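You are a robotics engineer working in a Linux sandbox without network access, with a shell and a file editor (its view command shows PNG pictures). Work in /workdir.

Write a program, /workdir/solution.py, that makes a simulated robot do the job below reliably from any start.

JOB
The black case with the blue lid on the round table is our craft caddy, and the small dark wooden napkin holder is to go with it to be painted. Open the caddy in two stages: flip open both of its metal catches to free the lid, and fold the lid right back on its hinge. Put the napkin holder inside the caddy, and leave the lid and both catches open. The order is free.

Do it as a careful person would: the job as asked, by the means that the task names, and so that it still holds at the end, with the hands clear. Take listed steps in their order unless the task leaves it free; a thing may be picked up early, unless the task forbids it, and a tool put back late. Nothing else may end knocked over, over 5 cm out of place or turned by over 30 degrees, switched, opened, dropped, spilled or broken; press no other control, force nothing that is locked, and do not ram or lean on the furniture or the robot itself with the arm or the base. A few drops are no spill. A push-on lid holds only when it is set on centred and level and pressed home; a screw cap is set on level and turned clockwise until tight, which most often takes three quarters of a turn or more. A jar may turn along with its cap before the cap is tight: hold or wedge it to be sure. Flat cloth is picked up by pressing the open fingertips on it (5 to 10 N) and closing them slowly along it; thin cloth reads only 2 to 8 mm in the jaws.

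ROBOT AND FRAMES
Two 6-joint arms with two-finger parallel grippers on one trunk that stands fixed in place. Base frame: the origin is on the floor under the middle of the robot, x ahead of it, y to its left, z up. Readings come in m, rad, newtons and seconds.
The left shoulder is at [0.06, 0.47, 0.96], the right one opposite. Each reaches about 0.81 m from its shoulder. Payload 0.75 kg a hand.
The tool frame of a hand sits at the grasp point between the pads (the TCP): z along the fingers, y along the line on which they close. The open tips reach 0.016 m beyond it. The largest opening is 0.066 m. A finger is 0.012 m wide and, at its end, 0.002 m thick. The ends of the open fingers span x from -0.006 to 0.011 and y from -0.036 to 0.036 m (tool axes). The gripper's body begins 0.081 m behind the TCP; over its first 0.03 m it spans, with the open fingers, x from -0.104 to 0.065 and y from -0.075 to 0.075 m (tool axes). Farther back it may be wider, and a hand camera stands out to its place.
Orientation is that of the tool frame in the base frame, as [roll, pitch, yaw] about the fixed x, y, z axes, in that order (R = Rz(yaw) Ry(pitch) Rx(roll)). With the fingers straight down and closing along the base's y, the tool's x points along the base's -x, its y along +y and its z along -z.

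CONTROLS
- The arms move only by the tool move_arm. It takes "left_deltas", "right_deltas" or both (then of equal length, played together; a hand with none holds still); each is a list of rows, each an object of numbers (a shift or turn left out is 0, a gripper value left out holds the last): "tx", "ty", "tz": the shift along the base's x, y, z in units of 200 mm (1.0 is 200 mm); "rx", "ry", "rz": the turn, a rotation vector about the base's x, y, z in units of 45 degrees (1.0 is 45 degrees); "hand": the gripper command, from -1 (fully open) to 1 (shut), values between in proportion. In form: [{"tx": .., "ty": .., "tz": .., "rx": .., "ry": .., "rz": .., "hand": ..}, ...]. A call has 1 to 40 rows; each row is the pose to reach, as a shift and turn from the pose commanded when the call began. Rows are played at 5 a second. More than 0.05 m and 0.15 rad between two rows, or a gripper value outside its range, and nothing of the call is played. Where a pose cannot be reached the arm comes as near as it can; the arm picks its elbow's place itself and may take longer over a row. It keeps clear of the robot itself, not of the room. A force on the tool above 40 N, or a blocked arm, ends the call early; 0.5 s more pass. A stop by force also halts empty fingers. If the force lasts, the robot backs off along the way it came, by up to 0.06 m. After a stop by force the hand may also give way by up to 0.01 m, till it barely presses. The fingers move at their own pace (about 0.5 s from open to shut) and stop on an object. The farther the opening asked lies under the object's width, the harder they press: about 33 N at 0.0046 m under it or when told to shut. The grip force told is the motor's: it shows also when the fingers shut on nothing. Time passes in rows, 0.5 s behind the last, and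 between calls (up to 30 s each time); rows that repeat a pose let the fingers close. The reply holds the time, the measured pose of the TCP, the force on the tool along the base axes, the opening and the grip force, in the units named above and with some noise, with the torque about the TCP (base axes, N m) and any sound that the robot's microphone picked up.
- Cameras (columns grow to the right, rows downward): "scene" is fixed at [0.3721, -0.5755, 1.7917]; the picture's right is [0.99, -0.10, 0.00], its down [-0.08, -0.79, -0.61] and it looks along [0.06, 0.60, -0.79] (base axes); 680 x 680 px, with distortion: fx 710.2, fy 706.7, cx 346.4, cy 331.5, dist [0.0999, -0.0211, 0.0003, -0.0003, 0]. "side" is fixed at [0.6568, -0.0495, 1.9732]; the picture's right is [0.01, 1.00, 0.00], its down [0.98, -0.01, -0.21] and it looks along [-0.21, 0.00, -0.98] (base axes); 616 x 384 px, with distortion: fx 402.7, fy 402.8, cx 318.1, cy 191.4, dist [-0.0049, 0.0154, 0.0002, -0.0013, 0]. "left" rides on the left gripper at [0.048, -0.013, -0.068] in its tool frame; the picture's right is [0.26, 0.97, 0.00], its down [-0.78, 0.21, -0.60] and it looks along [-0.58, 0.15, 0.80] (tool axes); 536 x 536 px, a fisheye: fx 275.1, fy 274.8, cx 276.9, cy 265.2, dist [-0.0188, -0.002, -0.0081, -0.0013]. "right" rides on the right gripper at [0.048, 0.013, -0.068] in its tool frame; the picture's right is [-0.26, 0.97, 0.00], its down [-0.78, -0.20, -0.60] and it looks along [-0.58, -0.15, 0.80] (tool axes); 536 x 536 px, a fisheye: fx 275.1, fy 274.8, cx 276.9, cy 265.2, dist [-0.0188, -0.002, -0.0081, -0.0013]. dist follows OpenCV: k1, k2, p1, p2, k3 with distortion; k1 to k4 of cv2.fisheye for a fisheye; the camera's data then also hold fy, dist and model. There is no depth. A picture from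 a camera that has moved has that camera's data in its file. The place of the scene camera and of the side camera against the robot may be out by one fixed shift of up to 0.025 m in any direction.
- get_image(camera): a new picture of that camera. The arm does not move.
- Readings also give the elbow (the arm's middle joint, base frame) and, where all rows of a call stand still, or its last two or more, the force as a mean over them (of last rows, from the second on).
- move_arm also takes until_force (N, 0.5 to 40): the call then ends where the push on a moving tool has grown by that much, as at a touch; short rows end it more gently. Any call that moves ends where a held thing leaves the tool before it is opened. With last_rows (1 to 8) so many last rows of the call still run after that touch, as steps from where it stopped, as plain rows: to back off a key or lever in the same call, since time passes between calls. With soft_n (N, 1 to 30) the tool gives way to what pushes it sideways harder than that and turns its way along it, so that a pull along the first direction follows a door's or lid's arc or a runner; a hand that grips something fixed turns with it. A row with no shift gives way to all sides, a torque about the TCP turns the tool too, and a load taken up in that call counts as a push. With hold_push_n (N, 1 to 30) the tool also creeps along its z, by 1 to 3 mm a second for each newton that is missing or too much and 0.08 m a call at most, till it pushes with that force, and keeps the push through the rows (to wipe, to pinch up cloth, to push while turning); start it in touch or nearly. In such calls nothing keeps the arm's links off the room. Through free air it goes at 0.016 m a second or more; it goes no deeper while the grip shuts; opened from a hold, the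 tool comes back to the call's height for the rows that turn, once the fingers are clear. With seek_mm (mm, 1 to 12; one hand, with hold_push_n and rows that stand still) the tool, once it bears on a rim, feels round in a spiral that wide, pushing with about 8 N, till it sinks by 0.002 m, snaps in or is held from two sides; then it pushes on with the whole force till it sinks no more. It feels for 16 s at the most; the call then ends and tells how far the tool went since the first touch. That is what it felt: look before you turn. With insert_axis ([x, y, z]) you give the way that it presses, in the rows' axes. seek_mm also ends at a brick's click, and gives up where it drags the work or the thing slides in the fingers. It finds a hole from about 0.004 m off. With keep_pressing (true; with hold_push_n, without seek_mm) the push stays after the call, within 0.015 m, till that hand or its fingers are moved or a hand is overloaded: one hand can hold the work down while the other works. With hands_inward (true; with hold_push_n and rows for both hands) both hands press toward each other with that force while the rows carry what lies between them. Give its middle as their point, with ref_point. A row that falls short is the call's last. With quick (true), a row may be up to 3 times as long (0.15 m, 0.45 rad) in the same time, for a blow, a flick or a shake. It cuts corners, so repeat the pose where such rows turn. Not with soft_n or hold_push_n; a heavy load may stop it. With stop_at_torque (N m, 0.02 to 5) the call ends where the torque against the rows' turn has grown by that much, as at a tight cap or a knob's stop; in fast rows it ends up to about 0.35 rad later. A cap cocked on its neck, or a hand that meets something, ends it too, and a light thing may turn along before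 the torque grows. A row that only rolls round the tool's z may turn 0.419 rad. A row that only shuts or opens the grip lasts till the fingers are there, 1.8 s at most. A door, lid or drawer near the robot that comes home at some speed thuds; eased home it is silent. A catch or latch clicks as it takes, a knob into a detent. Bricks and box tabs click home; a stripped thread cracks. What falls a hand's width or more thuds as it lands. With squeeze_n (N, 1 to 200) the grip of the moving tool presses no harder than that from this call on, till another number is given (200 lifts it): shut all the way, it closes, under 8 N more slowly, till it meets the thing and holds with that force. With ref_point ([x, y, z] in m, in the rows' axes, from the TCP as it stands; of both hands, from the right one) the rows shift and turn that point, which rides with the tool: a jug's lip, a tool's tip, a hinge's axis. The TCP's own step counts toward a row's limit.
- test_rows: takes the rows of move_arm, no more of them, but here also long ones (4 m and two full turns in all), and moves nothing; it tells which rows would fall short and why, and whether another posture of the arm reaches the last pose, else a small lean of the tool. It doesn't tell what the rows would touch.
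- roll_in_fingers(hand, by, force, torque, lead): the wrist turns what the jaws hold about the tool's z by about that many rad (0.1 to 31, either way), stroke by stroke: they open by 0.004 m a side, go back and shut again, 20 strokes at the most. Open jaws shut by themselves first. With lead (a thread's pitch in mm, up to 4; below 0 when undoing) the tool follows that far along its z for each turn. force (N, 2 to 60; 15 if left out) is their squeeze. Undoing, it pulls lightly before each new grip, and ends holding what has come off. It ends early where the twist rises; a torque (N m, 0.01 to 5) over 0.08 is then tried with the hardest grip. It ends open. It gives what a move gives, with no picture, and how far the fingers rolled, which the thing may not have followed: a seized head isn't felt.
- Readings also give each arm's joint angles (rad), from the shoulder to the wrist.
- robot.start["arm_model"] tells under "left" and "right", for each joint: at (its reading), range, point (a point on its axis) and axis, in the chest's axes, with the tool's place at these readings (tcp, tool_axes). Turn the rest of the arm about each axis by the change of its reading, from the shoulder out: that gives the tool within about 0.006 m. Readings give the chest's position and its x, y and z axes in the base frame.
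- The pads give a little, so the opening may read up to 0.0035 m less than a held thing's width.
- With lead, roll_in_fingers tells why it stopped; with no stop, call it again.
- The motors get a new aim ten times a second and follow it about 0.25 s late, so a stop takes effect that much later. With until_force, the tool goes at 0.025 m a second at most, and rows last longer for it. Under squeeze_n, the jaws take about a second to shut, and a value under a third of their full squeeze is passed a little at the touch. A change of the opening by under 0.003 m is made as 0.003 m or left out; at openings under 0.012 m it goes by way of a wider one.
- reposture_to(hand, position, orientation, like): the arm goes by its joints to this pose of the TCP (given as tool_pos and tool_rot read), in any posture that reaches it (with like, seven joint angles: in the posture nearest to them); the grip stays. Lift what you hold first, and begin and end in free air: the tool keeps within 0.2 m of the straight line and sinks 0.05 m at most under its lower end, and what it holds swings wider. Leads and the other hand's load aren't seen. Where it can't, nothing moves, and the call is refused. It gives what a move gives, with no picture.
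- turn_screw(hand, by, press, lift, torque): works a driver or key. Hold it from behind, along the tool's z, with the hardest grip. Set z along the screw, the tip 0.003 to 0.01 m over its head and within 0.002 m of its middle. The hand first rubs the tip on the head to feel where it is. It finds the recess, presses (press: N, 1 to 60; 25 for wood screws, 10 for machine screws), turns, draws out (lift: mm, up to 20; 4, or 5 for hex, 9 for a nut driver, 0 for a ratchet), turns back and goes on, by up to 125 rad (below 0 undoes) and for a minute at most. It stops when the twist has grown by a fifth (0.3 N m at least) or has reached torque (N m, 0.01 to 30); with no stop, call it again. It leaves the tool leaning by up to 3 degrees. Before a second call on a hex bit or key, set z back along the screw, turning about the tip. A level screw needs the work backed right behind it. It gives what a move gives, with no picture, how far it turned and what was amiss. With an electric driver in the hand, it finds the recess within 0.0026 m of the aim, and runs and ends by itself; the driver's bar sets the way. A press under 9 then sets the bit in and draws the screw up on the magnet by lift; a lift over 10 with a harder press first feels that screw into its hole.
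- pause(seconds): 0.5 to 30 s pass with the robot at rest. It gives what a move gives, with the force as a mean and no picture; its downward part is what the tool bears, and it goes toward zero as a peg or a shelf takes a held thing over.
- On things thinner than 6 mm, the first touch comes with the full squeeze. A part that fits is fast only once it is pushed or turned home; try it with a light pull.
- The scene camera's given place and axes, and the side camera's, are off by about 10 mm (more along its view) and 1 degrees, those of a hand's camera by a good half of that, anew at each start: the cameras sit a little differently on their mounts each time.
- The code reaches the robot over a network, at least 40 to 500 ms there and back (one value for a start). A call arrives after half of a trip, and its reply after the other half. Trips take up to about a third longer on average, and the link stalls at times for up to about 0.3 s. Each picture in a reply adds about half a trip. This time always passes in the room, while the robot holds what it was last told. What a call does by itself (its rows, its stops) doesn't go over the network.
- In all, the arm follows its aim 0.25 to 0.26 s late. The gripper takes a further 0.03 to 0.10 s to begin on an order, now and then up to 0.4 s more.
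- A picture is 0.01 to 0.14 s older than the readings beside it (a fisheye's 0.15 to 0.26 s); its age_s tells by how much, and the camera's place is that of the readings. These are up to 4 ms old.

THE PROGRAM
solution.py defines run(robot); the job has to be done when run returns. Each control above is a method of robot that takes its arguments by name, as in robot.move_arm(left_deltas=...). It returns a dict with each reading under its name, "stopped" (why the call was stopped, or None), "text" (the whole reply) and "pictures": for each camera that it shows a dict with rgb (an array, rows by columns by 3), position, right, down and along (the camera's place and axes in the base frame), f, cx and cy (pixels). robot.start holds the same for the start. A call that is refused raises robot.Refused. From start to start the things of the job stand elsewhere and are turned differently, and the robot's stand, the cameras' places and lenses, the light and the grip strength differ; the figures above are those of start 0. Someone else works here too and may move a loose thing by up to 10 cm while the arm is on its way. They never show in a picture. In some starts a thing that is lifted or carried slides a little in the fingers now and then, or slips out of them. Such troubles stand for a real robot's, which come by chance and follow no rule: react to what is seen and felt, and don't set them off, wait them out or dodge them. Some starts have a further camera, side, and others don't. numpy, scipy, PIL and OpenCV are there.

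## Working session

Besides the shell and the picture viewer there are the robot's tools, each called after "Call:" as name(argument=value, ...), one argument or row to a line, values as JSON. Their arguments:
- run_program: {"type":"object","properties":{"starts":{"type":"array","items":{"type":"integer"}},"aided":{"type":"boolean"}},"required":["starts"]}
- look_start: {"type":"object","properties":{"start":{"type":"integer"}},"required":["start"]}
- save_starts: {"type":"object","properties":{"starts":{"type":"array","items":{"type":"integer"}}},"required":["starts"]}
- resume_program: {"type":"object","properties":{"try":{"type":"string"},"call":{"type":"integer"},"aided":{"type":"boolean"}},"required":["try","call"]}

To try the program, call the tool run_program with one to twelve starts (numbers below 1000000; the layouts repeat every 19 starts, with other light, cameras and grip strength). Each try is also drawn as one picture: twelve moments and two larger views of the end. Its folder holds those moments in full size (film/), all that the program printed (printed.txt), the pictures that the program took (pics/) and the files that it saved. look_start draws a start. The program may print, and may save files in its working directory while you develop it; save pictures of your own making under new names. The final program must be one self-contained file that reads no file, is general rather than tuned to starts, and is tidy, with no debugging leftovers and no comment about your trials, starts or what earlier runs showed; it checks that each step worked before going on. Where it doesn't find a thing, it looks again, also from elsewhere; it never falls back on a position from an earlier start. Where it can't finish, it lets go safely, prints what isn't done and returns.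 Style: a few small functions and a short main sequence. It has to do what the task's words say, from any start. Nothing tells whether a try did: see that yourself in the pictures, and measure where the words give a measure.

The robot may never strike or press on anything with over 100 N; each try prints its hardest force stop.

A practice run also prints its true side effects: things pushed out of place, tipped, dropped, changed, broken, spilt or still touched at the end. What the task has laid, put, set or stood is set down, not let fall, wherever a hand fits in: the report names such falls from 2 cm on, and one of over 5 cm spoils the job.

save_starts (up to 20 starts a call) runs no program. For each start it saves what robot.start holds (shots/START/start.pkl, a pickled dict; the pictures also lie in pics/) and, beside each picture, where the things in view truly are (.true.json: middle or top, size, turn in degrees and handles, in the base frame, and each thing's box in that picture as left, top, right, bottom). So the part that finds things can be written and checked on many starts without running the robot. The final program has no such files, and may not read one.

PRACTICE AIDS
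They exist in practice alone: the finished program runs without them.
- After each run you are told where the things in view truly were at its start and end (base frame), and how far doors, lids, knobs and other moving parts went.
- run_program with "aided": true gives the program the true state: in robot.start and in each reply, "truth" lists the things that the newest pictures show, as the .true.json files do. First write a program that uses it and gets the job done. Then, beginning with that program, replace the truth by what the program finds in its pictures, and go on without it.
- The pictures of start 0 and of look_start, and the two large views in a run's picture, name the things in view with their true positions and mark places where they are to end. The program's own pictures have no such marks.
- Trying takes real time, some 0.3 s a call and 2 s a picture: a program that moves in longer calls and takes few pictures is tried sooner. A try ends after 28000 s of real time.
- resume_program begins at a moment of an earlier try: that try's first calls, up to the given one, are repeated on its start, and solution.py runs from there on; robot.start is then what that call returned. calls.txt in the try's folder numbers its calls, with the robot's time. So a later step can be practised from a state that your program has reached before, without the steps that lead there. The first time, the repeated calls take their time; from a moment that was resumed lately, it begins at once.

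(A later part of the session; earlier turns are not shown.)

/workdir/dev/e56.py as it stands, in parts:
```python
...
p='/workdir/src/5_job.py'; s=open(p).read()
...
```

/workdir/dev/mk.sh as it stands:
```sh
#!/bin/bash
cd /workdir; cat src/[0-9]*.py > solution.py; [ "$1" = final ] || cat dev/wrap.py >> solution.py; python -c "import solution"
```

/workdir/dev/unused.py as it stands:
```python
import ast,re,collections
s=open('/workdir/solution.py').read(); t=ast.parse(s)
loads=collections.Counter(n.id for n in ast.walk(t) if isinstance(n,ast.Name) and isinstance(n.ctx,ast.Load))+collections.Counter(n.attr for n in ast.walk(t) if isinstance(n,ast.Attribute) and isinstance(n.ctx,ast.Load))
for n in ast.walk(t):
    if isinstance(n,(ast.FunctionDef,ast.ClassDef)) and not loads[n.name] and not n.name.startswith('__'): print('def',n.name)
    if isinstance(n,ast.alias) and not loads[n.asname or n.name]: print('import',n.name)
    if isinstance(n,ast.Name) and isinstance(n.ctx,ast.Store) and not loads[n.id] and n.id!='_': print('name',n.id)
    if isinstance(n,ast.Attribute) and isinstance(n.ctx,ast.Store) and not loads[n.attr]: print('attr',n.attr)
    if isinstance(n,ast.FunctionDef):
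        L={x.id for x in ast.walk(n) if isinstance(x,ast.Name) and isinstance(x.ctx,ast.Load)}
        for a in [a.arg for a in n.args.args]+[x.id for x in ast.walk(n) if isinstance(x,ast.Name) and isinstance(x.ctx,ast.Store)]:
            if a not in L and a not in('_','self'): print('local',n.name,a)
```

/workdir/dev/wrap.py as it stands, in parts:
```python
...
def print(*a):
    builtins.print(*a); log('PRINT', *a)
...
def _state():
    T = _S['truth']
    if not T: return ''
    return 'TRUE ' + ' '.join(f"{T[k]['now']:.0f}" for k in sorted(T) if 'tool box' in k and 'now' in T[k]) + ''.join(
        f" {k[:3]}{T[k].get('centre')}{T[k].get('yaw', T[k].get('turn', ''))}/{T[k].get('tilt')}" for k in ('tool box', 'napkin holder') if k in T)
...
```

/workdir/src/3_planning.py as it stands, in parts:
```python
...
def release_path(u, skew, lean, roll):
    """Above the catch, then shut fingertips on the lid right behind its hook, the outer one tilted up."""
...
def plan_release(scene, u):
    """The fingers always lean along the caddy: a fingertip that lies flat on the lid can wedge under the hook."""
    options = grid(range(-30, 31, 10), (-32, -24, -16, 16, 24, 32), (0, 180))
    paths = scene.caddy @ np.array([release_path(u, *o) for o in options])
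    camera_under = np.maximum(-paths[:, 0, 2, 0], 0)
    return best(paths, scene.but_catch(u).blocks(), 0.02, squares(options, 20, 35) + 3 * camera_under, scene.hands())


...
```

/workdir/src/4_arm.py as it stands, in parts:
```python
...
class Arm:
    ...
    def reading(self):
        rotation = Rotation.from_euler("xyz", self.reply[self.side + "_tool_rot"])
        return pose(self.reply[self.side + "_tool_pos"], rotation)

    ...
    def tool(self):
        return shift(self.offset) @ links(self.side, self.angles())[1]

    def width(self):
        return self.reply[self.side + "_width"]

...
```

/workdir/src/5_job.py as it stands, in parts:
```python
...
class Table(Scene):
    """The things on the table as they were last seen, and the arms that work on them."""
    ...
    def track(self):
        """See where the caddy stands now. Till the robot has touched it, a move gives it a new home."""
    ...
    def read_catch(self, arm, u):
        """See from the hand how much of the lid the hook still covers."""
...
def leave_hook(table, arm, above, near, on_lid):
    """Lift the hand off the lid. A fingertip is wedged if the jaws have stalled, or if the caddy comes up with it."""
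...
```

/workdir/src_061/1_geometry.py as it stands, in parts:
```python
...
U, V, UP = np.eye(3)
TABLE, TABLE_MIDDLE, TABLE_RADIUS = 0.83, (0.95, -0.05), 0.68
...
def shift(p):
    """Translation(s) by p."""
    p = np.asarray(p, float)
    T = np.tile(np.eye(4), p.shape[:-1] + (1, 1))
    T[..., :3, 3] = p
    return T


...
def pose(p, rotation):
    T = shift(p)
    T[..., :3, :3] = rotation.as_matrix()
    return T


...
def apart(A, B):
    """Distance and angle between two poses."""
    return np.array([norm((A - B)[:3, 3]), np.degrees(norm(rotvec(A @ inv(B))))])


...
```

```bash
cd /workdir; cat dev/res.sh dev/wrap.py dev/x4.py dev/lg.sh; cat /tmp/bash_jobs.1000/a2be0c89d443/stdout /tmp/bash_jobs.1000/a2be0c89d443/stderr | tail; ps aux | grep -v grep | grep -E "p8|python" | head
```

```text
#!/bin/bash
# res.sh folder call body.py : build a resume program; body defines go(table)
cd /workdir; dev/mk.sh; cat $3 >> solution.py
python - >> solution.py <<P
import base64
print("import base64\n_BLOB = base64.b64decode(%r)" % base64.b64encode(open("$1/state%03d.pkl" % $2,'rb').read()))
print("def _run(robot):\n    _S['calls'] += $2\n    go(_restore(robot, _BLOB))")
P
python -c "import solution"


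# ======== DEV WRAPPER
import builtins, time, pickle, traceback, functools, inspect
np.set_printoptions(precision=1, suppress=True, linewidth=200)
_S = {'n': 0, 'truth': {}, 'table': None, 'calls': 0}
def log(*a):
    with open('log.txt', 'a') as f: builtins.print(*a, file=f)
def print(*a):
    builtins.print(*a); log('PRINT', *a)
def _note(r):
    _S['calls'] += 1
    for x in r.get('truth') or []: _S['truth'][x['name']] = x
def _state():
    T = _S['truth']
    if not T: return ''
    return 'TRUE ' + ' '.join(f"{T[k]['now']:.0f}" for k in sorted(T) if 'tool box' in k and 'now' in T[k]) + ''.join(
        f" {k[:3]}{T[k].get('centre')}{T[k].get('yaw', T[k].get('turn', ''))}/{T[k].get('tilt')}" for k in ('tool box', 'napkin holder') if k in T)
def _p(T):
    return 'None' if T is None else f"({T[0,3]:.3f},{T[1,3]:.3f},{np.degrees(np.arctan2(T[1,0],T[0,0])):.0f})"
class _Robot:
    def __init__(s, r): s.r = r; s.start = r.start; s.Refused = r.Refused; _note(r.start)
    def __getattr__(s, k):
        def call(**kw):
            r = getattr(s.r, k)(**kw); _note(r)
            if k != 'get_image':
                for l in r['text'].split('\n'):
                    if 'out of reach' in l or not l.startswith(('time', 'left', 'right', 'chest', 'stops so', 'stopped in')): log('     >', l[:200])
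            return r
        return call
def _wrap(owner, name, after):
    f = owner[name] if isinstance(owner, dict) else getattr(owner, name)
    @functools.wraps(f)
    def g(*a, **k):
        r = f(*a, **k); after(r, *a, **k); return r
    if isinstance(owner, dict): owner[name] = g
    else: setattr(owner, name, g)
def _before(name):
    f = globals()[name]
    @functools.wraps(f)
    def g(*a, **k):
        log(f"== {name} #{_S['calls']-1}", *[x for x in a if isinstance(x, (int, float))]); return f(*a, **k)
    globals()[name] = g
def _tip(arm):
    t = _S['table']
    return '' if t is None or t.caddy is None else (1000 * apply(inv(t.caddy) @ arm.tool(), TIP)).round().astype(int)
def _played(r, arm, aims, op, **k):
    r = None if r else (arm.reply['stopped'] or 'short')
    log(f"  .{arm.side[0]} #{_S['calls']-1} n{len(aims)} tip{_tip(arm)} F{np.round(arm.reply[arm.side + '_ft_force']).astype(int)} w{1000*arm.width():.1f} d{joints(arm.side, arm.reading())[1]:.3f}", (r or '').replace('the force on the tool passed its limit', 'F')[:50])
_wrap(Arm, 'play', _played)
_wrap(Arm, 'move', lambda r, arm, path, *a, **k: log('    ~err', (1000 * difference(arm.tool(), path[-1])[3:]).round().astype(int), *arm.extra_sag))
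_wrap(Arm, 'press', lambda r, arm, T, f: log(f"  pressed {f} above {1000*arm.above(T):.1f} tip{_tip(arm)} F{np.round(arm.reply[arm.side + '_ft_force']).astype(int)};"))
_wrap(Arm, 'renew_aim', lambda r, arm, g: log('    ~renew', (1000 * difference(arm.reading(), arm.aim)[3:]).round().astype(int)))
_wrap(Arm, 'find_eye', lambda r, arm, p: log('  eye', arm.side, 1000 * (arm.eye - inv(p.pose) @ arm.reading())[:3, 3], f"m{_S['fit'][3][1]:.2f}"))
def _fitted(r, pic, channel, shape, T, slack, *a, **k): _S['fit'] = (pic, channel, shape, r); _S['pose'] = pic.pose
_wrap(Picture, 'fit', _fitted)
def _overlay(tag, pic, channel, shape, T):
    im = np.ascontiguousarray(np.asarray(pic.lens['rgb'])[..., ::-1])
    X, N, off, ok = pic.offsets(channel, placed(inv(pic.pose) @ T, shape), 3)
    for y, x, o, good in zip(*pic.pixels(X), off, ok):
        cv2.circle(im, (int(round(x)), int(round(y))), 1, (0, 255, 0) if good and abs(o) < 1.3 else (0, 255, 255) if good else (0, 0, 255), -1)
    cv2.imwrite(f"ov{_S['calls']-1:03d}_{tag}.jpg", im)
def _registered(pic, t, arm, *a, **k):
    log(f"  register {arm.side[0]} #{_S['calls']-1} m{_S['fit'][3][1]:.2f} new{_S['innov'][0]}{_S['innov'][1]} z{arm.zeros}")
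    _overlay('reg', pic, 'blue', t.shape(), t.caddy)
_wrap(Table, 'register', _registered)
_wrap(Table, 'survey', lambda r, t: log('  survey', _p(t.caddy), list(t.cameras), [(1000 * p[:2]).round() for p in t.clutter], _state()))
_wrap(Table, 'track', lambda r, t: log(f"  track m{_S['fit'][3][1]:.2f}", _p(t.caddy), f'away {1000*norm((t.caddy-t.home)[:3,3]):.0f}', _state()))
_wrap(Table, 'read_catch', lambda r, t, *a: log('  catches', list(t.catches.values())))
_wrap(Table, 'read_lid', lambda r, t: log('  lid', t.lid, _state()))
def _spotted(r, pic, *a):
    log(f"  holder m{r[1]:.2f}", _p(r[0]), '' if r[0] is None else f'z{r[0][2,3]:.3f}', _state())
    if r[0] is not None: _overlay('hold', pic, 'dark', HOLDER, r[0])
_wrap(globals(), 'find_standing', _spotted)
def _nearby(r, pic, shape, T, *a):
    log(f"  nearby #{_S['calls']-1} m{r[1]:.2f}", 1000 * (inv(T) @ r[0])[:3, 3], np.degrees(rotvec(inv(T) @ r[0])), _state())
    _overlay('near', pic, 'tint', shape, r[0])
    pickle.dump((pic.lens, pic.pose, [(s.points, s.kind) for s in pic.cover], [(s.points, s.kind) for s in shape], T, a, _S['truth'].get('napkin holder')), open(f"near{_S['calls']-1:03d}.pkl", 'wb'))
_wrap(globals(), 'find_nearby', _nearby)
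_wrap(Table, '__init__', lambda r, t, *a: _S.update(table=t))
_approach = Table.approach
def _approach2(t, plan, what):
    log(f'  plan {what} {plan.side} cost {plan.cost:.1f} z', np.array2string((inv(t.caddy) @ plan.path[2])[:3, 2], precision=2), f'd{joints(plan.side, plan.path)[1].max():.3f}')
    return _approach(t, plan, what)
Table.approach = _approach2
_wrap(globals(), 'plan_pick', lambda r, *a: log('  pick', f'{r[0]:.1f}', r[1], None if r[2] is None else round(np.degrees(np.arctan2(r[2][0,2], -r[2][2,2])))))
for _n in 'slide_caddy release_catch fold_catch open_lid swing_by_fingertips swing_by_handle pick_holder hand_over set_down'.split(): _before(_n)
def _routed(way, side, start, goal, blocks, opening, load):
    hand = hand_points(opening, 0) if load is None else np.vstack([hand_points(opening, 0), apply(load, HOLDER_POINTS)])
    g = np.minimum(distance(apply(way, hand), blocks).min(-1), arm_gap(side, way, blocks))
    log(f'    ~route {side[0]} legs {len(way)//12} gap min {1000*g.min():.0f} ends {1000*g[0]:.0f} {1000*g[-1]:.0f}')
_wrap(globals(), 'route', _routed)
_SAG = []
def _sagged(r, arm, path, *a, **k):
    _SAG.append((arm.side, inspect.stack()[2].function, joints(arm.side, arm.aim)[0], joints(arm.side, arm.reading())[0], arm.angles_for(path[-1]) - arm.zeros, arm.way.copy(), arm.aim_known, arm.load is not None))
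    pickle.dump(_SAG, open('sag.pkl', 'wb'))
_wrap(Arm, 'move', _sagged)
_correct = Arm.correct
def _correct2(arm, tool, slack):
    d = difference(tool, arm.tool()); _S['innov'] = (1000 * d[3:]).round().astype(int), np.degrees(d[:3]); _correct(arm, tool, slack)
Arm.correct = _correct2
def _held(r, pic, tool, T):
    log(f"  held #{_S['calls']-1} m{r[1]:.2f} tilt {np.degrees(np.arccos(min(1, r[0][2,2]))):.0f} tip", (1000*apply(inv(r[0])@tool,TIP)).round().astype(int), 'was', (1000*apply(inv(T)@tool,TIP)).round().astype(int), f'turn {apart(T, r[0])[1]:.0f}', (1000 * apply(r[0], 0.0375 * UP)).round().astype(int), _state().split('nap')[-1])
    _overlay('held', pic, 'tint', HOLDER, r[0])
    pickle.dump((pic.lens, pic.pose, [(s.points, s.kind) for s in pic.cover], tool, T, _S['truth'].get('napkin holder')), open(f"held{_S['calls']-1:03d}.pkl", 'wb'))
_wrap(globals(), 'find_in_hand', _held)
def _fallen(r, pic, point):
    log(f"  fallen #{_S['calls']-1} m{r[1]:.2f} at", (1000*point).round().astype(int), (1000 * apply(r[0], 0.0375 * UP)).round().astype(int), r[0][2, :3], _state().split('nap')[-1])
    _overlay('fall', pic, 'tint', HOLDER, r[0])
    pickle.dump((pic.lens, pic.pose, [(s.points, s.kind) for s in pic.cover], point, _S['truth'].get('napkin holder')), open(f"fall{_S['calls']-1:03d}.pkl", 'wb'))
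_wrap(globals(), 'find_lying', _fallen)
_wrap(globals(), 'plan_lift', lambda r, sc, side, tool, load: log(f'  lift {r.cost:.1f}', (1000 * (r.path[-1] - tool)[:3, 3]).round()))
_run = run
def run(robot):
    t0 = time.process_time()
    try: _run(_Robot(robot))
    except Exception: log(traceback.format_exc()); raise
    finally: log('END', _state(), f'cpu {time.process_time()-t0:.0f}s')
def _dump():
    t = _S['table']
    arms = {s: {k: v for k, v in vars(a).items() if k not in ('robot', 'reply')} for s, a in t.arms.items()}
    pickle.dump(({k: v for k, v in vars(t).items() if k not in ('robot', 'arms')}, arms), open(f"state{_S['calls']-1:03d}.pkl", 'wb'))
def _dumping(name):
    f = globals()[name]
    @functools.wraps(f)
    def g(*a, **k):
        _dump(); return f(*a, **k)
    globals()[name] = g
for _n in 'open_catch release_catch fold_catch open_lid swing_by_fingertips swing_by_handle stow_holder deliver check_catches'.split(): _dumping(_n)
def _restore(robot, blob):
    t = Table.__new__(Table); d, arms = pickle.loads(blob); vars(t).update(d); t.robot, t.arms = robot, {}
    for s, v in arms.items():
        a = Arm.__new__(Arm); vars(a).update(v); a.robot, a.reply = robot, robot.start; t.arms[s] = a
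    _S['table'] = t
    return t
def trial(table, u, off, force):
    plan, inward = plan_release(table, u), table.caddy[:3, 1]
    arm = table.approach(plan, "a catch")
    above, near, on_lid = shift(off * inward) @ plan.path
    land(arm, near, on_lid, inward, force)
    a = f"{off} {force} above {1000*arm.above(on_lid):.1f} {_tip(arm)} F{arm.reply[arm.side + '_ft_force']}"
    arm.robot.get_image(camera=arm.side)
    arm.grip(*np.linspace(0.013, 0.055, 7), sink=0.0005)
    a += f" -> {_tip(arm)} w{arm.width()}"
    if 0.016 < arm.width() < 0.045:
        unwedge(arm, table.caddy, on_lid)
    arm.move([near, above]); arm.grip(WIDE); table.track(); table.read_catch(arm, u)
    print(a, table.catches[u])
    return table.catches[u] >= FREE
def go(table):
    any(trial(table, -0.112, *p) for p in TRIALS)
TRIALS = [(0, 27), (-0.004, 20), (-0.006, 27)]
#!/bin/bash
# lg.sh folder [mid|all]
if [ "$2" = all ]; then cat $1/log.txt; elif [ "$2" = mid ]; then grep -v "    ~" $1/log.txt; else grep -vE "^ +(~|\.[lr] .*[0-9] ?$|eye)" $1/log.txt; fi | sed -E 's/ +/ /g' | cut -c1-170
```

```bash
cd /workdir; dev/mk.sh; ls runs | tail -5; cat runs/061_start577/calls.txt | sed -n 40,62p | cut -c1-160
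```

```text
061_start578
061_start579
062_start577
063_start577
064_start577
40 83.7 s move_arm
41 86.2 s move_arm
42 88.4 s move_arm
43 88.5 s get_image
44 88.8 s get_image
45 89.1 s get_image
46 92.9 s move_arm
47 93.0 s get_image
48 93.3 s get_image
49 94.9 s move_arm
50 96.1 s move_arm
51 97.0 s move_arm
52 113.5 s move_arm
53 119.8 s move_arm
54 121.4 s move_arm
55 122.7 s move_arm
56 122.7 s get_image
57 123.1 s get_image
58 125.1 s move_arm
59 125.9 s reposture_to
60 127.6 s move_arm
61 130.8 s move_arm
62 132.5 s move_arm
```

Call:
run_program(
  starts=[577],
)

```text
start 577: the program ran to its end; ended at 338 s after 145 calls; force stops 0; side effects: none; picture: runs/065_start577/film.png
truly, at the start (base frame, m): left catch of the tool box middle [0.711, -0.17, 0.987], turned to -0.0 degrees (shut 0.0, open 95.0); right catch of the tool box middle [0.49, -0.208, 0.987], turned to -0.0 degrees (shut 0.0, open 95.0); tool box lid middle [0.619, -0.298, 0.997], turned to -0.0 degrees (shut 0.0, open 105.0); napkin holder middle [0.569, 0.132, 0.867], turned -155.0 degrees; tool box middle [0.619, -0.299, 0.891], turned -170.0 degrees; table window left curtain middle [0.603, 0.616, 1.288], slid to 0.0 (shut 0.0, open 0.2)
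truly, at the end (base frame, m): left catch of the tool box middle [0.702, -0.118, 0.93], turned to 95.0 degrees (shut 0.0, open 95.0); right catch of the tool box middle [0.481, -0.156, 0.93], turned to 95.0 degrees (shut 0.0, open 95.0); tool box lid middle [0.647, -0.471, 1.047], turned to 105.0 degrees (shut 0.0, open 105.0); napkin holder middle [0.695, -0.284, 0.871], turned 24.0 degrees; tool box middle [0.618, -0.299, 0.891], turned -170.0 degrees; table window left curtain middle [0.603, 0.616, 1.288], slid to 0.0 (shut 0.0, open 0.2)
truly, parts that move: left catch of the tool box turns from 0 (shut) to 95 (open) degrees: -0 at the start, -0 to 95 on the way, 95 at the end; right catch of the tool box turns from 0 (shut) to 95 (open) degrees: -0 at the start, -0 to 95 on the way, 95 at the end; tool box lid turns from 0 (shut) to 105 (open) degrees: -0 at the start, -0 to 105 on the way, 105 at the end; table window left curtain slides from 0 (shut) to 200 (open) mm: 0 at the start, 0 to 0 on the way, 0 at the end
```

```bash
cd /workdir; dev/lg.sh runs/065_start577 | head -80; ls runs/065_start577/*.pkl | xargs -n1 basename | tr '\n' ' '
```

```text
 register r #9 m0.81 new[-3 12 2][ 0.9 -1.2 -2.1] z[-0.3 0. -0. 0.2 -1.8 0.7]
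 survey (0.625,-0.298,-170) ['scene', 'side'] [array([ 579., -589.])] 
 holder m0.78 (0.576,0.132,25) z0.830 
 track m0.92 (0.625,-0.299,-170) away 0 
== slide_caddy #11
 plan the caddy right cost 0.4 z [-0.53 -0. -0.85] d0.542
 register r #14 m0.87 new[1 4 2][ 0. -1.5 -0.1] z[ 0.4 0.1 0. -0.5 -2.7 1.7]
 pressed 4 above -1.0 tip[ -8 0 181] F[ 6 1 10];
 track m0.85 (0.507,-0.341,-171) away 126 
== release_catch #25 -0.112
 plan a catch right cost 1.7 z [-0.55 -0.07 -0.83] d0.541
 register r #29 m0.91 new[-2 1 -1][ 0. -0.3 0.4] z[ 0.5 -0. 0.2 -0.5 -3. 1.6]
 pressed 16 above -1.1 tip[-119 -75 181] F[ 1 1 15];
 track m0.75 (0.506,-0.344,-171) away 127 
 register r #38 m0.88 new[1 0 0][ 0.1 -0. 0.2] z[ 0.4 -0. 0.4 -0.5 -3.1 1.6]
 catches [22.0, 0.0]
== fold_catch #38 -0.112
 plan a catch right cost 1.9 z [-0.59 0.22 -0.78] d0.569
 register r #41 m0.73 new[-2 1 2][-0.7 -0.5 -0.1] z[ 0.6 -0.1 0.4 -0.7 -3.1 1.7]
 track m0.68 (0.507,-0.344,-171) away 127 
 register r #47 m0.65 new[2 0 0][-0.5 -0.3 -0.1] z[ 0.6 -0.1 0.5 -0.8 -3.1 1.8]
 catches [22.0, 0.0]
 track m0.74 (0.507,-0.344,-171) away 127 
== release_catch #48 0.112
 plan a catch right cost 0.9 z [-0.3 -0.13 -0.94] d0.445
 register r #51 m0.86 new[-2 2 -1][0. 0.1 0.1] z[ 0.6 -0.2 0.5 -0.8 -3.1 1.8]
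 pressed 16 above -1.4 tip[106 -76 179] F[ 1 -1 22];
 track m0.78 (0.507,-0.349,-172) away 128 
 register r #63 m0.86 new[0 0 1][0.2 0. 0.2] z[ 0.6 -0.2 0.6 -0.8 -3.1 1.7]
 catches [95.0, 22.0]
== fold_catch #63 0.112
 plan a catch right cost 0.3 z [-0.1 0.14 -0.98] d0.524
 register r #66 m0.73 new[ 1 -1 0][-0.3 -0.1 0.1] z[ 0.6 -0.2 0.6 -0.8 -3.1 1.8]
 track m0.81 (0.507,-0.349,-172) away 129 
 register r #72 m0.73 new[0 0 0][-0.3 -0.1 0.1] z[ 0.7 -0.2 0.6 -0.9 -3.1 1.8]
 catches [95.0, 22.0]
== open_lid #72
 track m0.84 (0.507,-0.349,-172) away 129 
 holder m0.78 (0.576,0.132,25) z0.830 
 pick 12.2 left 60
 pick 12.6 left 60
 pick 13.0 left 60
 pick 12.9 left 45
 pick 12.9 left 45
 pick 13.1 left 45
 pick 13.2 left 45
 pick 13.1 left 60
 pick 13.0 left 60
 pick 12.8 left 60
 pick 12.6 left 60
 pick 12.9 left 45
 pick 12.7 left 45
 pick 12.8 left 45
 pick 12.9 left 45
 pick 12.9 left 60
 pick 12.9 left 60
 pick 12.8 left 45
 pick 12.9 left 60
 pick 12.9 left 60
 pick 12.9 left 45
 pick 12.6 left 60
== slide_caddy #74
 plan the caddy right cost 0.4 z [-0.53 0. -0.85] d0.542
 register r #77 m0.89 new[ 2 -1 1][ 0.1 -0.4 0. ] z[ 0.7 -0.2 0.6 -0.9 -3.1 1.8]
 pressed 4 above -1.1 tip[ -7 0 181] F[ 4 1 14];
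 track m0.87 (0.625,-0.298,-170) away 0 
 pick 12.6 left 60
 plan the lid right cost 0.7 z [-0.53 0. -0.85] d0.517
 register r #92 m0.88 new[ 0 -1 0][ 0.1 -0.4 -0.1] z[ 0.6 -0.2 0.7 -0.9 -3.2 1.7]
== swing_by_handle #92
 pressed 4 above -0.8 tip[ 28 0 181] F[-1 1 10];
 lid 105.0 
 track m0.81 (0.624,-0.297,-170) away 1 
 track m0.80 (0.624,-0.297,-170) away 1 
 holder m0.78 (0.576,0.132,25) z0.830 
== pick_holder #107
 pick 12.6 left 60
 nearby #109 m0.78 [-4.6 3.9 -1.6] [ 0.6 -0. -0.8] 
 lift 0.0 [ 0. 0. 30.]
 held #115 m0.85 tilt 1 tip [-19 21 38] was [-20 21 38] turn 0 [569 133 894] 
fall142.pkl held115.pkl held117.pkl held126.pkl held131.pkl held136.pkl near109.pkl near119.pkl sag.pkl state010.pkl state025.pkl state038.pkl state047.pkl state048.pkl state063.pkl state072.pkl state092.pkl state105.pkl state114.pkl state142.pkl 
```

```bash
cd /workdir; sed -n 420,700p src/5_job.py
```

```text
def open_lid(table):
    if table.attempt:
        table.read_lid()
    table.track()
    if table.lid == LID_OPEN:
        return
    if table.carrier() is None:
        table.find_holder()
    if table.lid == 0:
        places = places_round(table.home, [0.026], (0, -14, 14)) + places_round(table.home, (0.06, 0.1))
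        make_reachable(table, lid_cost, places)
    late = lid_first_cost(table, IMPOSSIBLE)
    early, side = holder_first_cost(table, late)
    if early < late:
        pick_holder(table, [side])
    plan, swing = plan_lid(table, table.free_sides())
    swing(table.approach(plan, "the lid"), plan.path)
    table.lid = LID_OPEN
    table.park(plan.side)
    table.read_lid()
    table.track()
    if table.lid != LID_OPEN:
        raise Setback("the lid isn't right back")


# ---------------------------------------------------------------- the napkin holder

def take_plate(arm, holder, grip, slant=0):
    """Go in on the holder with that grip and shut the fingers; draw back if they miss."""
    before, halfway, on_plate = pick_path(holder, grip, slant)[1:]
    arm.settle([before], AJAR, within=0.003)
    arm.move([halfway], step=0.015)
    arm.move([on_plate], 0.022, step=0.006)
    arm.clasp(EMPTY, PLATE, [before], "the napkin holder")
    arm.load = inv(grip)


def pick_holder(table, sides):
    """Look at the holder from close by, and take it by one of its plates."""
    cost, side, grip, slant = plan_pick(table, sides)
    if cost == IMPOSSIBLE:
        raise Setback("the napkin holder is out of reach")
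    arm = table.bring(side, pick_path(table.holder, grip, slant)[0], WIDE, height=0)
    T, match = find_nearby(table.behind_caddy(arm.picture()), HOLDER, table.holder, 0.015)
    if match < 0.5:
        raise Setback("the napkin holder is not where it was")
    take_plate(arm, T, grip, slant)
    table.holder, table.picked_at = None, table.holder
    arm.move(feasible(plan_lift(table, side, arm.tool(), arm.load), "a way to lift the napkin holder").path, step=0.015)


def hand_over(table, giver, grip, stand):
    """Hold the holder out at stand, let the other hand look at it and take it with that grip, and draw back."""
    taker, given = table.arms[OTHER[giver.side]], stand @ inv(giver.load)
    table.bring(giver.side, given, height=0).check_load()
    blocks = table.but(holder=stand).blocks(0) + [(given, (-0.105, -0.06, -0.25), (0.065, 0.06, -0.06))]
    taker.travel(stand @ grip @ shift(-0.1 * UP), blocks, WIDE)
    shape = HOLDER + placed(inv(giver.load), finger_shape(giver.width()), IGNORED)
    T, match = find_nearby(taker.picture(), shape, giver.tool() @ giver.load, 0.024)
    if match < 0.65:
        giver.check_load()
    take_plate(taker, T if match > 0.45 else stand, grip)
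    giver.load = None
    giver.grip(0.026)
    giver.move([given @ shift(-0.08 * UP)], step=0.02)
    taker.look_at_load()


def landing(tool, load, ground):
    """Poses near tool that bring the holder's lower end down on the ground, and then the other."""
    holder = tool @ load
    ends = apply(holder, [-0.05 * U, 0.05 * U])
    tilt = np.degrees(np.arcsin(holder[2, 0]))
    arc = apply(spin(holder[:3, 1], np.linspace(0, tilt, 4), apply(tool, TIP)), ends[[ends[:, 2].argmin()]])[:, 0]
    return shift([*arc[-1, :2], ground] - arc) @ tool


def set_down(arm, path, ground, leeway):
    """Lower the holder along the path till it stands on the ground, at most leeway too high; let go and draw back.

    Returns the pose in which it was left."""
    try:
        arm.settle([path[0], shift(0.035 * UP) @ landing(path[2], arm.load, ground)[0]], step=0.02, within=0.004)
        for _ in range(3):
            arc = landing(path[2], arm.load, ground)
            arm.move(arc, step=0.01)
            arm.press(arc[-1], 5)
            arm.look_at_load()
            if apply(arm.tool() @ arm.load, [-0.05 * U, 0.05 * U])[:, 2].max() < ground + leeway:
                break
        else:
            raise Setback("the napkin holder doesn't get down to the ground")
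        arm.move([shift(-0.002 * UP) @ arm.tool()])
        stand, arm.load = arm.tool() @ arm.load, None
        arm.grip(0.015, 0.026)
        return stand
    finally:
        arm.move([shift(0.05 * UP) @ arm.tool(), path[0]], step=0.02)


def put_back(table):
    """Stand the holder on the table again if a hand has it."""
    if arm := table.carrier():
        plan = feasible(plan_put_back(table, arm.side, inv(arm.load), table.picked_at), "a free place on the table")
        table.bring(arm.side, plan.path[0], height=0)
        table.holder = set_down(arm, plan.path, TABLE, 0.015 + 0.005 * table.attempt)


def deliver(table):
    """Take the holder into the caddy, by way of the other hand if need be."""
    arm = table.carrier()
    arm.look_at_load()
    [(cost, grip, stand)] = plan_delivery(table, arm.side, arm.tool() @ arm.load, inv(arm.load)[None], PIVOTS)
    if cost == IMPOSSIBLE:
        put_back(table)
        raise Setback("the napkin holder has to be gripped anew")
    if grip is not None:
        hand_over(table, arm, grip, stand)
    arm = table.carrier()
    plan = plan_place(table, arm.side, inv(arm.load), PIVOTS)
    table.approach(plan, "the inside of the caddy")
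    table.holder = set_down(arm, plan.path, TABLE + FLOOR, 0.013 + 0.003 * table.attempt)


def stow_holder(table):
    table.track()
    if table.carrier() is None:
        if table.holder_stowed():
            return
        pick_holder(table, SHOULDER)
    deliver(table)
    if not table.holder_stowed():
        raise Setback("the napkin holder is not in the caddy")


# ---------------------------------------------------------------- the job

def look_over(table):
    table.survey()
    table.find_holder()


def check_catches(table):
    """Fold a catch down once more if the holder stood so close to it that it may have been nudged."""
    table.track()
    for u in CATCHES:
        if distance(apply(table.picked_at, HOLDER_POINTS), [table.catch_block(u)]).min() < 0.04:
            fold_catch(table, u)


def persist(table, attempts, step, *args):
    """Try the step till it works, and tell whether it did."""
    table.mishaps.clear()
    for attempt in range(attempts):
        table.attempt, table.at_work = attempt, None
        try:
            step(table, *args)
            return True
        except (Setback, table.robot.Refused) as setback:
            print(f"Setback: {setback}.")
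            table.mishaps[table.at_work] += 1
    return False


def run(robot):
    table = Table(robot)
    if not persist(table, 3, look_over):
        print("Not done: all of the job, as the caddy and the napkin holder were not both found.")
    elif not all(persist(table, 9, open_catch, u) for u in table.catches_far_first()):
        print("Not done: a catch, the lid and the napkin holder.")
    elif not persist(table, 6, open_lid):
        print("Not done: the lid and the napkin holder.")
    elif not persist(table, 8, stow_holder):
        print("Not done: the napkin holder is not in the caddy.")
    elif not persist(table, 3, check_catches):
        print("Not made sure: that both catches are still right open.")
    if not persist(table, 4, put_back):
        print("Not done: a hand still has the napkin holder, as there is no safe place to let go of it.")
    if table.home is not None and not persist(table, 5, return_caddy):
        print("Not done: the caddy is not back in its place.")
    if not persist(table, 4, Table.withdraw):
        print("Not done: the hands are not clear.")
```

```bash
cd /workdir; cat src/4_arm.py; cat dev/x3.py; sed -n 295,330p src/3_planning.py
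```

```text
# ---------------------------------------------------------------- an arm

EMPTY, PLATE = 0.0015, 0.016


def sag(side, q):
    """How far the soft joints come to rest from their aim: by weight, and by friction after turning forward."""
    heights = apply(links(side, q + np.eye(7, 6, -1))[1], [-0.09 * UP])[:, 0, 2]
    lever = np.degrees(heights[0] - heights[1:])
    return np.array([lever * [0, 2.7, 1.25, 3.8, 2.5, 0],
                     -np.abs(lever) * [0, 2.17, 1.04, 2.2, 0.54, 0] - [0.16, 0.06, 0.12, 0.08, 0.17, 0.2]])


def difference(A, B):
    """The turn, and the shift of the fingertips, that lead from tool pose B to A."""
    return np.r_[rotvec(A @ inv(B)), apply(A, TIP) - apply(B, TIP)]


def in_reach(side, T):
    """T, leaned about the fingertips toward the shoulder if the arm is too short for it."""
    wrist = apply(T, -WRIST * UP) - SHOULDER[side]
    over = norm(wrist) - 0.598
    if over <= 0:
        return T
    axis = np.cross(T[:3, 2], wrist / norm(wrist))
    return spin(axis / norm(axis), min(12, np.degrees(over / WRIST / norm(axis))), apply(T, TIP)) @ T


class Arm:
    """Moves the true hand. That lies off the readings by the errors of the joints' zeros, and by a small offset."""

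    def __init__(self, robot, side):
        self.robot, self.side, self.reply = robot, side, robot.start
        self.aim, self.aim_known = self.reading(), False
        self.opening, self.load, self.caught = WIDE, None, False
        self.zeros, self.doubt, self.offset = np.zeros(6), spread(1, 1, 1, 2, 2, 2), np.zeros(3)
        self.way, self.extra_sag = np.zeros(6), np.zeros((2, 6))
        self.eye, self.eye_match = None, -1
        self.find_eye(Picture(robot.start["pictures"][side]))

    def reading(self):
        rotation = Rotation.from_euler("xyz", self.reply[self.side + "_tool_rot"])
        return pose(self.reply[self.side + "_tool_pos"], rotation)

    def angles(self):
        return joints(self.side, self.reading())[0] + self.zeros

    def tool(self):
        return shift(self.offset) @ links(self.side, self.angles())[1]

    def width(self):
        return self.reply[self.side + "_width"]

    def above(self, T):
        return difference(self.tool(), T)[5]

    def find_eye(self, picture):
        """Find the tool's pose in the frame of its camera, from where that sees the open fingers."""
        fingers = finger_shape(self.width())
        errors = grid(*[np.arange(-0.012, 0.013, 0.0015)] * 2, np.arange(-0.024, 0.025, 0.002))
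        tool = picture.search("dark", fingers, self.reading(), shift(errors @ picture.pose[:3, :3].T), 4)
        tool, match = picture.fit("dark", fingers, tool, spread(*[0.005] * 3, *[0.01] * 3), picture.pose, (8, 5, 3, 3))
        if match > self.eye_match:
            self.eye, self.eye_match = inv(picture.pose) @ tool, match

    def picture(self):
        reply = self.robot.get_image(camera=self.side)
        picture = Picture(reply["pictures"][self.side])
        if self.width() > 0.06 and self.eye_match < 0.8:
            self.find_eye(picture)
        picture.pose = self.tool() @ inv(self.eye)
        carried = [] if self.load is None else placed(self.load, HOLDER)
        picture.cover = placed(self.eye, finger_shape(self.width()) + carried, IGNORED)
        return picture

    def look_at_load(self):
        """See how the holder lies in the fingers, and tell whether that is as it was thought."""
        picture, tool, thought = self.picture(), self.tool(), self.load
        picture.cover = picture.cover[:-len(HOLDER)]
        T, match = find_in_hand(picture, tool, tool @ self.load)
        if match > 0.57:
            self.load = inv(tool) @ T
        return (apart(thought, self.load) < (0.008, 6)).all()

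    def check_load(self):
        if not self.look_at_load():
            raise Setback("the napkin holder has slid in the fingers")

    def leverage(self):
        """How the tool turns and shifts with a degree of each joint."""
        here, *turned = links(self.side, self.angles() + np.eye(7, 6, -1))[1]
        return np.column_stack([difference(T, here) for T in turned])

    def slack(self):
        """Covariance of the tool's pose."""
        return self.leverage() @ self.doubt @ self.leverage().T + spread(*[0.008] * 3, *[0.005] * 3)

    def correct(self, tool, slack):
        """Take note that the tool was seen at this pose: a step of a Kalman filter for the zeros."""
        J = self.leverage()
        gain = self.doubt @ J.T @ inv(slack)
        self.zeros = self.zeros + gain @ difference(tool, shift(-self.offset) @ self.tool())
        self.doubt = self.doubt - gain @ J @ self.doubt
        self.offset = self.offset + difference(tool, self.tool())[3:]

    def play(self, aims, openings):
        """Send the aims as they are; tells whether the robot played them all."""
        for i in range(0, len(aims), 40):
            rows = [dict(zip(("tx", "ty", "tz", "rx", "ry", "rz", "hand"), map(float, [
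                *(T - self.aim)[:3, 3] / 0.2, *rotvec(T @ inv(self.aim)) / (np.pi / 4), 1 - 2 * opening / WIDE])))
                for T, opening in zip(aims[i:i + 40], openings[i:i + 40])]
            self.reply = self.robot.move_arm(**{self.side + "_deltas": rows})
            self.aim, self.opening = aims[i + len(rows) - 1], openings[i + len(rows) - 1]
            slipped = self.load is not None and self.width() < EMPTY
            if slipped or self.reply["stopped"] or "out of reach" in self.reply["text"]:
                self.aim, self.aim_known = self.reading(), False
                if slipped:
                    self.load = None
                    raise Setback("the napkin holder slipped out of the fingers")
                return False
        return True

    def angles_for(self, T):
        return joints(self.side, in_reach(self.side, shift(-self.offset) @ T))[0]

    def aims_for(self, goals):
        """Aims that bring the soft arm through the goals."""
        aims, before = [self.aim], self.angles()
        for q in map(self.angles_for, goals):
            self.way, before = np.clip(self.way + (q - before) / 0.1, -1, 1), q
            weight, friction = sag(self.side, q) + self.extra_sag
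            aim = q - self.zeros - weight - self.way * friction
            aim[2] = max(aim[2], 9)
            aims += between(aims[-1], links(self.side, aim)[1], 0.048, 0.145)
        return aims[1:] + aims[-1:]

    def move(self, path, opening=None, step=0.03):
        """Follow the path. Joint friction can trip the force stop, so go on as long as there is progress."""
        goals = [T for A, B in zip([self.tool(), *path], path) for T in between(A, B, step, 0.12)]
        opening, left = self.opening if opening is None else opening, np.inf
        while not self.play(aims := self.aims_for(goals), [opening] * len(aims)):
            goals = goals[np.argmin([norm(difference(T, self.tool()) * np.repeat([0.15, 1], 3)) for T in goals]):]
            if (apart(goals[-1], self.tool()) < (0.004, 6)).all():
                return
            if len(goals) >= left:
                raise Setback(f"the {self.side} arm is blocked")
            left = len(goals)

    def settle(self, path, opening=None, step=0.03, within=0.002):
        """Follow the path through free air, and learn how the joints sag till the hand rests on its end."""
        for _ in range(5):
            self.move(path, opening, step)
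            if not self.aim_known or np.abs(self.angles() - self.angles_for(path[-1])).max() > 2.5:
                self.renew_aim(path[-1])
            error = np.clip(self.angles() - self.angles_for(path[-1]), -1.5, 1.5)
            self.extra_sag = np.clip(self.extra_sag + 0.4 * np.array([error, error * self.way]), -1.5, 1.5)
            if norm(difference(self.tool(), path[-1])[3:]) < within:
                return
            path = path[-1:]

    def travel(self, goal, blocks, opening=None):
        """Go to the goal by a way that is clear of the blocks."""
        if self.caught:
            raise Setback(f"the {self.side} hand is caught and has to stay where it is")
        way = route(self.side, self.tool(), goal, blocks, max(self.opening, opening or 0), self.load)
        if not self.aim_known or opening not in (None, self.opening):
            self.settle(way[:4], step=0.042, within=0.02)
            way = way[4:]
        self.settle(way, opening, 0.042, 0.008)

    def renew_aim(self, goal):
        """Rows count from the robot's last aim, which isn't told at the start or after a stop: set it outright."""
        aim = self.aims_for([goal])[-1]
        self.reply = self.robot.reposture_to(hand=self.side, position=aim[:3, 3].tolist(),
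                                             orientation=Rotation.from_matrix(aim[:3, :3]).as_euler("xyz").tolist(),
                                             like=list(self.reply[self.side + "_joint angles"]))
        self.aim, self.aim_known = aim, not self.reply["stopped"]

    def press(self, T, force):
        """Come down on T till the soft arm presses there with about that force."""
        depth = max(force * norm((T[:3, 3] - SHOULDER[self.side])[:2])**2 / 240, 0.005)
        for _ in range(4):
            goal = shift((min(self.above(T), 0.005) - depth) * UP) @ T
            self.move([goal], step=0.01)
            if self.above(goal) > 0.7 * depth:
                return

    def grip(self, *openings, sink=0.0):
        """Work the fingers through the openings while the arm holds still, or sinks so far in each row."""
        openings += openings[-1:] * 2
        aims = shift(np.outer(np.arange(1, len(openings) + 1), -sink * UP)) @ self.aim
        if not self.play(aims, openings):
            self.play([self.aim] * 3, openings[-3:])

    def clasp(self, thinnest, thickest, way_back, what):
        """Shut the fingers on something of about that thickness; open them and draw back if they miss it."""
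        opening = self.opening
        self.grip(0)
        if not thinnest < self.width() < thickest:
            self.grip(opening + 0.004)
            self.move(way_back)
            raise Setback(f"the fingers missed {what}")
def go(table):
    ok = persist(table, 7, stow_holder)
    print("stowed", ok)
    persist(table, 4, Table.withdraw)
    return lid_turn(HANDLE_ANGLES) @ handle_grip(u, leans, rock, roll, back)


def push_path(angles, u, lean, outward, roll):
    """Shut fingertips against the inside of the lid's front edge while it stands at those angles."""
    tips = apply(lid_turn(angles), [(u, -0.08, 0.115)])[:, 0]
    tips[[0, -1], 2] += 0.05
    return shift(tips) @ spin(U, outward) @ spin(V, lean) @ DOWN @ spin(UP, roll) @ shift(-TIP)


def plan_release(scene, u):
    """The fingers always lean along the caddy: a fingertip that lies flat on the lid can wedge under the hook."""
    options = grid(range(-30, 31, 10), (-32, -24, -16, 16, 24, 32), (0, 180))
    paths = scene.caddy @ np.array([release_path(u, *o) for o in options])
    camera_under = np.maximum(-paths[:, 0, 2, 0], 0)
    return best(paths, scene.but_catch(u).blocks(), 0.02, squares(options, 20, 35) + 3 * camera_under, scene.hands())


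def plan_fold(scene, u):
    options = grid(range(-54, 55, 6), (-6, 0, 8, 16, 24), (0, 90, 180, 270))
    paths = scene.caddy @ np.array([fold_path(u, *o) for o in options])
    edgewise = options[:, 2] % 180 > 0
    return best(paths, scene.but_catch(u).blocks(), 0, squares(options, 50, 30) + 0.5 * edgewise, scene.hands())


def plan_lip(scene, sides):
    options = grid((-0.014, 0, 0.014), range(-40, 41, 10), (-30, 0, 30), (8, 16), (0, 90, 180, 270))
    paths = scene.caddy @ np.array([lip_path(*o) for o in options])
    blocks = scene.but(lid=np.where(LIP_ANGLES > 50, LID_OPEN, LIP_ANGLES)).blocks()
    return best(paths, blocks, 0, squares(options, 0.02, 35, 50, 14), scene.hands(sides))


def plan_handle(scene, sides):
    """With a firm grip the arm works against the hinge as well, so its strain counts twice."""
    options = grid((-0.035, 0, 0.035), range(-48, 49, 8), range(-48, 49, 8), (0, 12), (0, 180))
    u, lean, lean_end, lead = options[:, :4].T
```

```bash
cd /workdir; cat > dev/x5.py <<'EOF'
def go(table):
    u = 0.112
    table.caddy = pose([0.521, -0.388, TABLE], Rotation.from_euler('z', -170, degrees=True))
    arm = table.arms['right']
    plan = plan_release(table, u)
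    above, near, on_lid = table.caddy @ release_path(u, 0, 0, ROLL)
    print('rot off', apart(arm.tool(), on_lid), apart(arm.tool(), (table.caddy @ release_path(u, 0, 0, 180-ROLL))[2]))
    above, near, on_lid = min((table.caddy @ release_path(u, 0, 0, r) for r in (0, 180)), key=lambda p: apart(arm.tool(), p[2])[1])
    for a in table.arms.values():
        a.aim, a.aim_known = a.reading(), False
    arm.aim = shift(-0.02 * UP) @ arm.aim
    arm.opening = 0.055
    print('width', arm.width())
    _cr = Table.caddy_rests
    def cr(t, a):
        r = _cr(t, a); print('rests', r, _state()); return r
    Table.caddy_rests = cr
    try:
        if SKIP:
            w = arm.width; arm.width = lambda: (setattr(arm, 'width', w), 0.055)[1]
        leave_hook(table, arm, above, near, on_lid)
        table.track(); table.read_catch(arm, u)
    except Setback as s:
        print(s)
ROLL, SKIP = 0, False
EOF
dev/res.sh /workdir/runs/065_start577 48 dev/x5.py
```

```text
(no output)
```

Call:
resume_program(
  try="061_start577",
  call=53,
  aided=true,
)

```text
start 577: the program ran to its end; ended at 129 s after 7 calls; force stops 1, the hardest at 43 N; side effects: tool box was pushed out of place; picture: runs/066_start577/film.png
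truly, at the start (base frame, m): left catch of the tool box middle [0.711, -0.17, 0.987], turned to -0.0 degrees (shut 0.0, open 95.0); right catch of the tool box middle [0.49, -0.208, 0.987], turned to -0.0 degrees (shut 0.0, open 95.0); tool box lid middle [0.619, -0.298, 0.997], turned to -0.0 degrees (shut 0.0, open 105.0); napkin holder middle [0.569, 0.132, 0.867], turned -155.0 degrees; tool box middle [0.619, -0.299, 0.891], turned -170.0 degrees; table window left curtain middle [0.603, 0.616, 1.288], slid to 0.0 (shut 0.0, open 0.2)
truly, at the end (base frame, m): left catch of the tool box middle [0.606, -0.186, 0.93], turned to 95.0 degrees (shut 0.0, open 95.0); right catch of the tool box middle [0.384, -0.218, 0.972], turned to 45.3 degrees (shut 0.0, open 95.0); tool box lid middle [0.506, -0.357, 0.997], turned to -0.0 degrees (shut 0.0, open 105.0); napkin holder middle [0.569, 0.132, 0.867], turned -155.0 degrees; tool box middle [0.506, -0.358, 0.891], turned -176.0 degrees; table window left curtain middle [0.603, 0.616, 1.288], slid to 0.0 (shut 0.0, open 0.2)
truly, parts that move: left catch of the tool box turns from 0 (shut) to 95 (open) degrees: -0 at the start, -0 to 95 on the way, 95 at the end; right catch of the tool box turns from 0 (shut) to 95 (open) degrees: -0 at the start, -0 to 45.3 on the way, 45.3 at the end; tool box lid turns from 0 (shut) to 105 (open) degrees: -0 at the start, -0 to -0 on the way, -0 at the end; table window left curtain slides from 0 (shut) to 200 (open) mm: 0 at the start, 0 to 0 on the way, 0 at the end
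rot off [  0.  178.6] [0.  3.7]
width 0.0469
rests True TRUE 95 45 -0 too[0.506, -0.358, 0.891]-176.0/0 nap[0.569, 0.132, 0.867]-155.0/0
```

```bash
cd /workdir; dev/lg.sh runs/066_start577 mid; sed -i 's/ROLL, SKIP = 0, False/ROLL, SKIP = 0, True/' dev/x5.py; dev/res.sh /workdir/runs/065_start577 48 dev/x5.py
```

```text
PRINT rot off [ 0. 178.6] [0. 3.7]
PRINT width 0.0469
 .r #49 n12 tip[ 116 -184 153] F[ 2 -1 7] w0.0 d0.448 
 .r #50 n5 tip[ 113 -189 255] F[-4 -1 -8] w0.0 d0.508 
 .r #51 n9 tip[ 116 -100 288] F[-13 -4 -12] w0.0 d0.516 
 .r #52 n3 tip[ 115 -100 288] F[-12 -4 -10] w65.8 d0.517 
PRINT rests True TRUE 95 45 -0 too[0.506, -0.358, 0.891]-176.0/0 nap[0.569, 0.132, 0.867]-155.0/0
 track m0.80 (0.513,-0.357,-176) away 127 TRUE 95 45 -0 too[0.506, -0.358, 0.891]-176.0/0 nap[0.569, 0.132, 0.867]-155.0/0
 register r #55 m0.93 new[0 1 0][-0.1 -0.3 0.1] z[ 0.6 -0.1 0.5 -0.8 -3.1 1.7]
 catches [95.0, 22.0]
END TRUE 95 45 -0 too[0.506, -0.358, 0.891]-176.0/0 nap[0.569, 0.132, 0.867]-155.0/0 cpu 1s
```

Call:
resume_program(
  try="061_start577",
  call=53,
  aided=true,
)

```text
start 577: the program ran to its end; ended at 135 s after 12 calls; force stops 1, the hardest at 43 N; side effects: tool box was pushed out of place; picture: runs/067_start577/film.png
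truly, at the start (base frame, m): left catch of the tool box middle [0.711, -0.17, 0.987], turned to -0.0 degrees (shut 0.0, open 95.0); right catch of the tool box middle [0.49, -0.208, 0.987], turned to -0.0 degrees (shut 0.0, open 95.0); tool box lid middle [0.619, -0.298, 0.997], turned to -0.0 degrees (shut 0.0, open 105.0); napkin holder middle [0.569, 0.132, 0.867], turned -155.0 degrees; tool box middle [0.619, -0.299, 0.891], turned -170.0 degrees; table window left curtain middle [0.603, 0.616, 1.288], slid to 0.0 (shut 0.0, open 0.2)
truly, at the end (base frame, m): left catch of the tool box middle [0.601, -0.175, 0.93], turned to 95.0 degrees (shut 0.0, open 95.0); right catch of the tool box middle [0.38, -0.218, 0.971], turned to 45.7 degrees (shut 0.0, open 95.0); tool box lid middle [0.51, -0.351, 0.997], turned to -0.0 degrees (shut 0.0, open 105.0); napkin holder middle [0.569, 0.132, 0.867], turned -155.0 degrees; tool box middle [0.51, -0.352, 0.891], turned -173.0 degrees; table window left curtain middle [0.603, 0.616, 1.288], slid to 0.0 (shut 0.0, open 0.2)
truly, parts that move: left catch of the tool box turns from 0 (shut) to 95 (open) degrees: -0 at the start, -0 to 95 on the way, 95 at the end; right catch of the tool box turns from 0 (shut) to 95 (open) degrees: -0 at the start, -0 to 48.5 on the way, 45.7 at the end; tool box lid turns from 0 (shut) to 105 (open) degrees: -0 at the start, -0 to -0 on the way, -0 at the end; table window left curtain slides from 0 (shut) to 200 (open) mm: 0 at the start, 0 to 0 on the way, 0 at the end
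rot off [  0.  178.6] [0.  3.7]
width 0.0469
rests False TRUE 95 48 -0 too[0.501, -0.348, 0.939]-176.0/30 nap[0.569, 0.132, 0.867]-155.0/0
rests True TRUE 95 46 -0 too[0.51, -0.352, 0.891]-173.0/0 nap[0.569, 0.132, 0.867]-155.0/0
```

```bash
cd /workdir; dev/mk.sh final; awk 'length>120' solution.py; python dev/unused.py; wc solution.py; cp solution.py final_068.py; cp -r src src_068
```

```text
def run
 1754 10568 83952 solution.py
```

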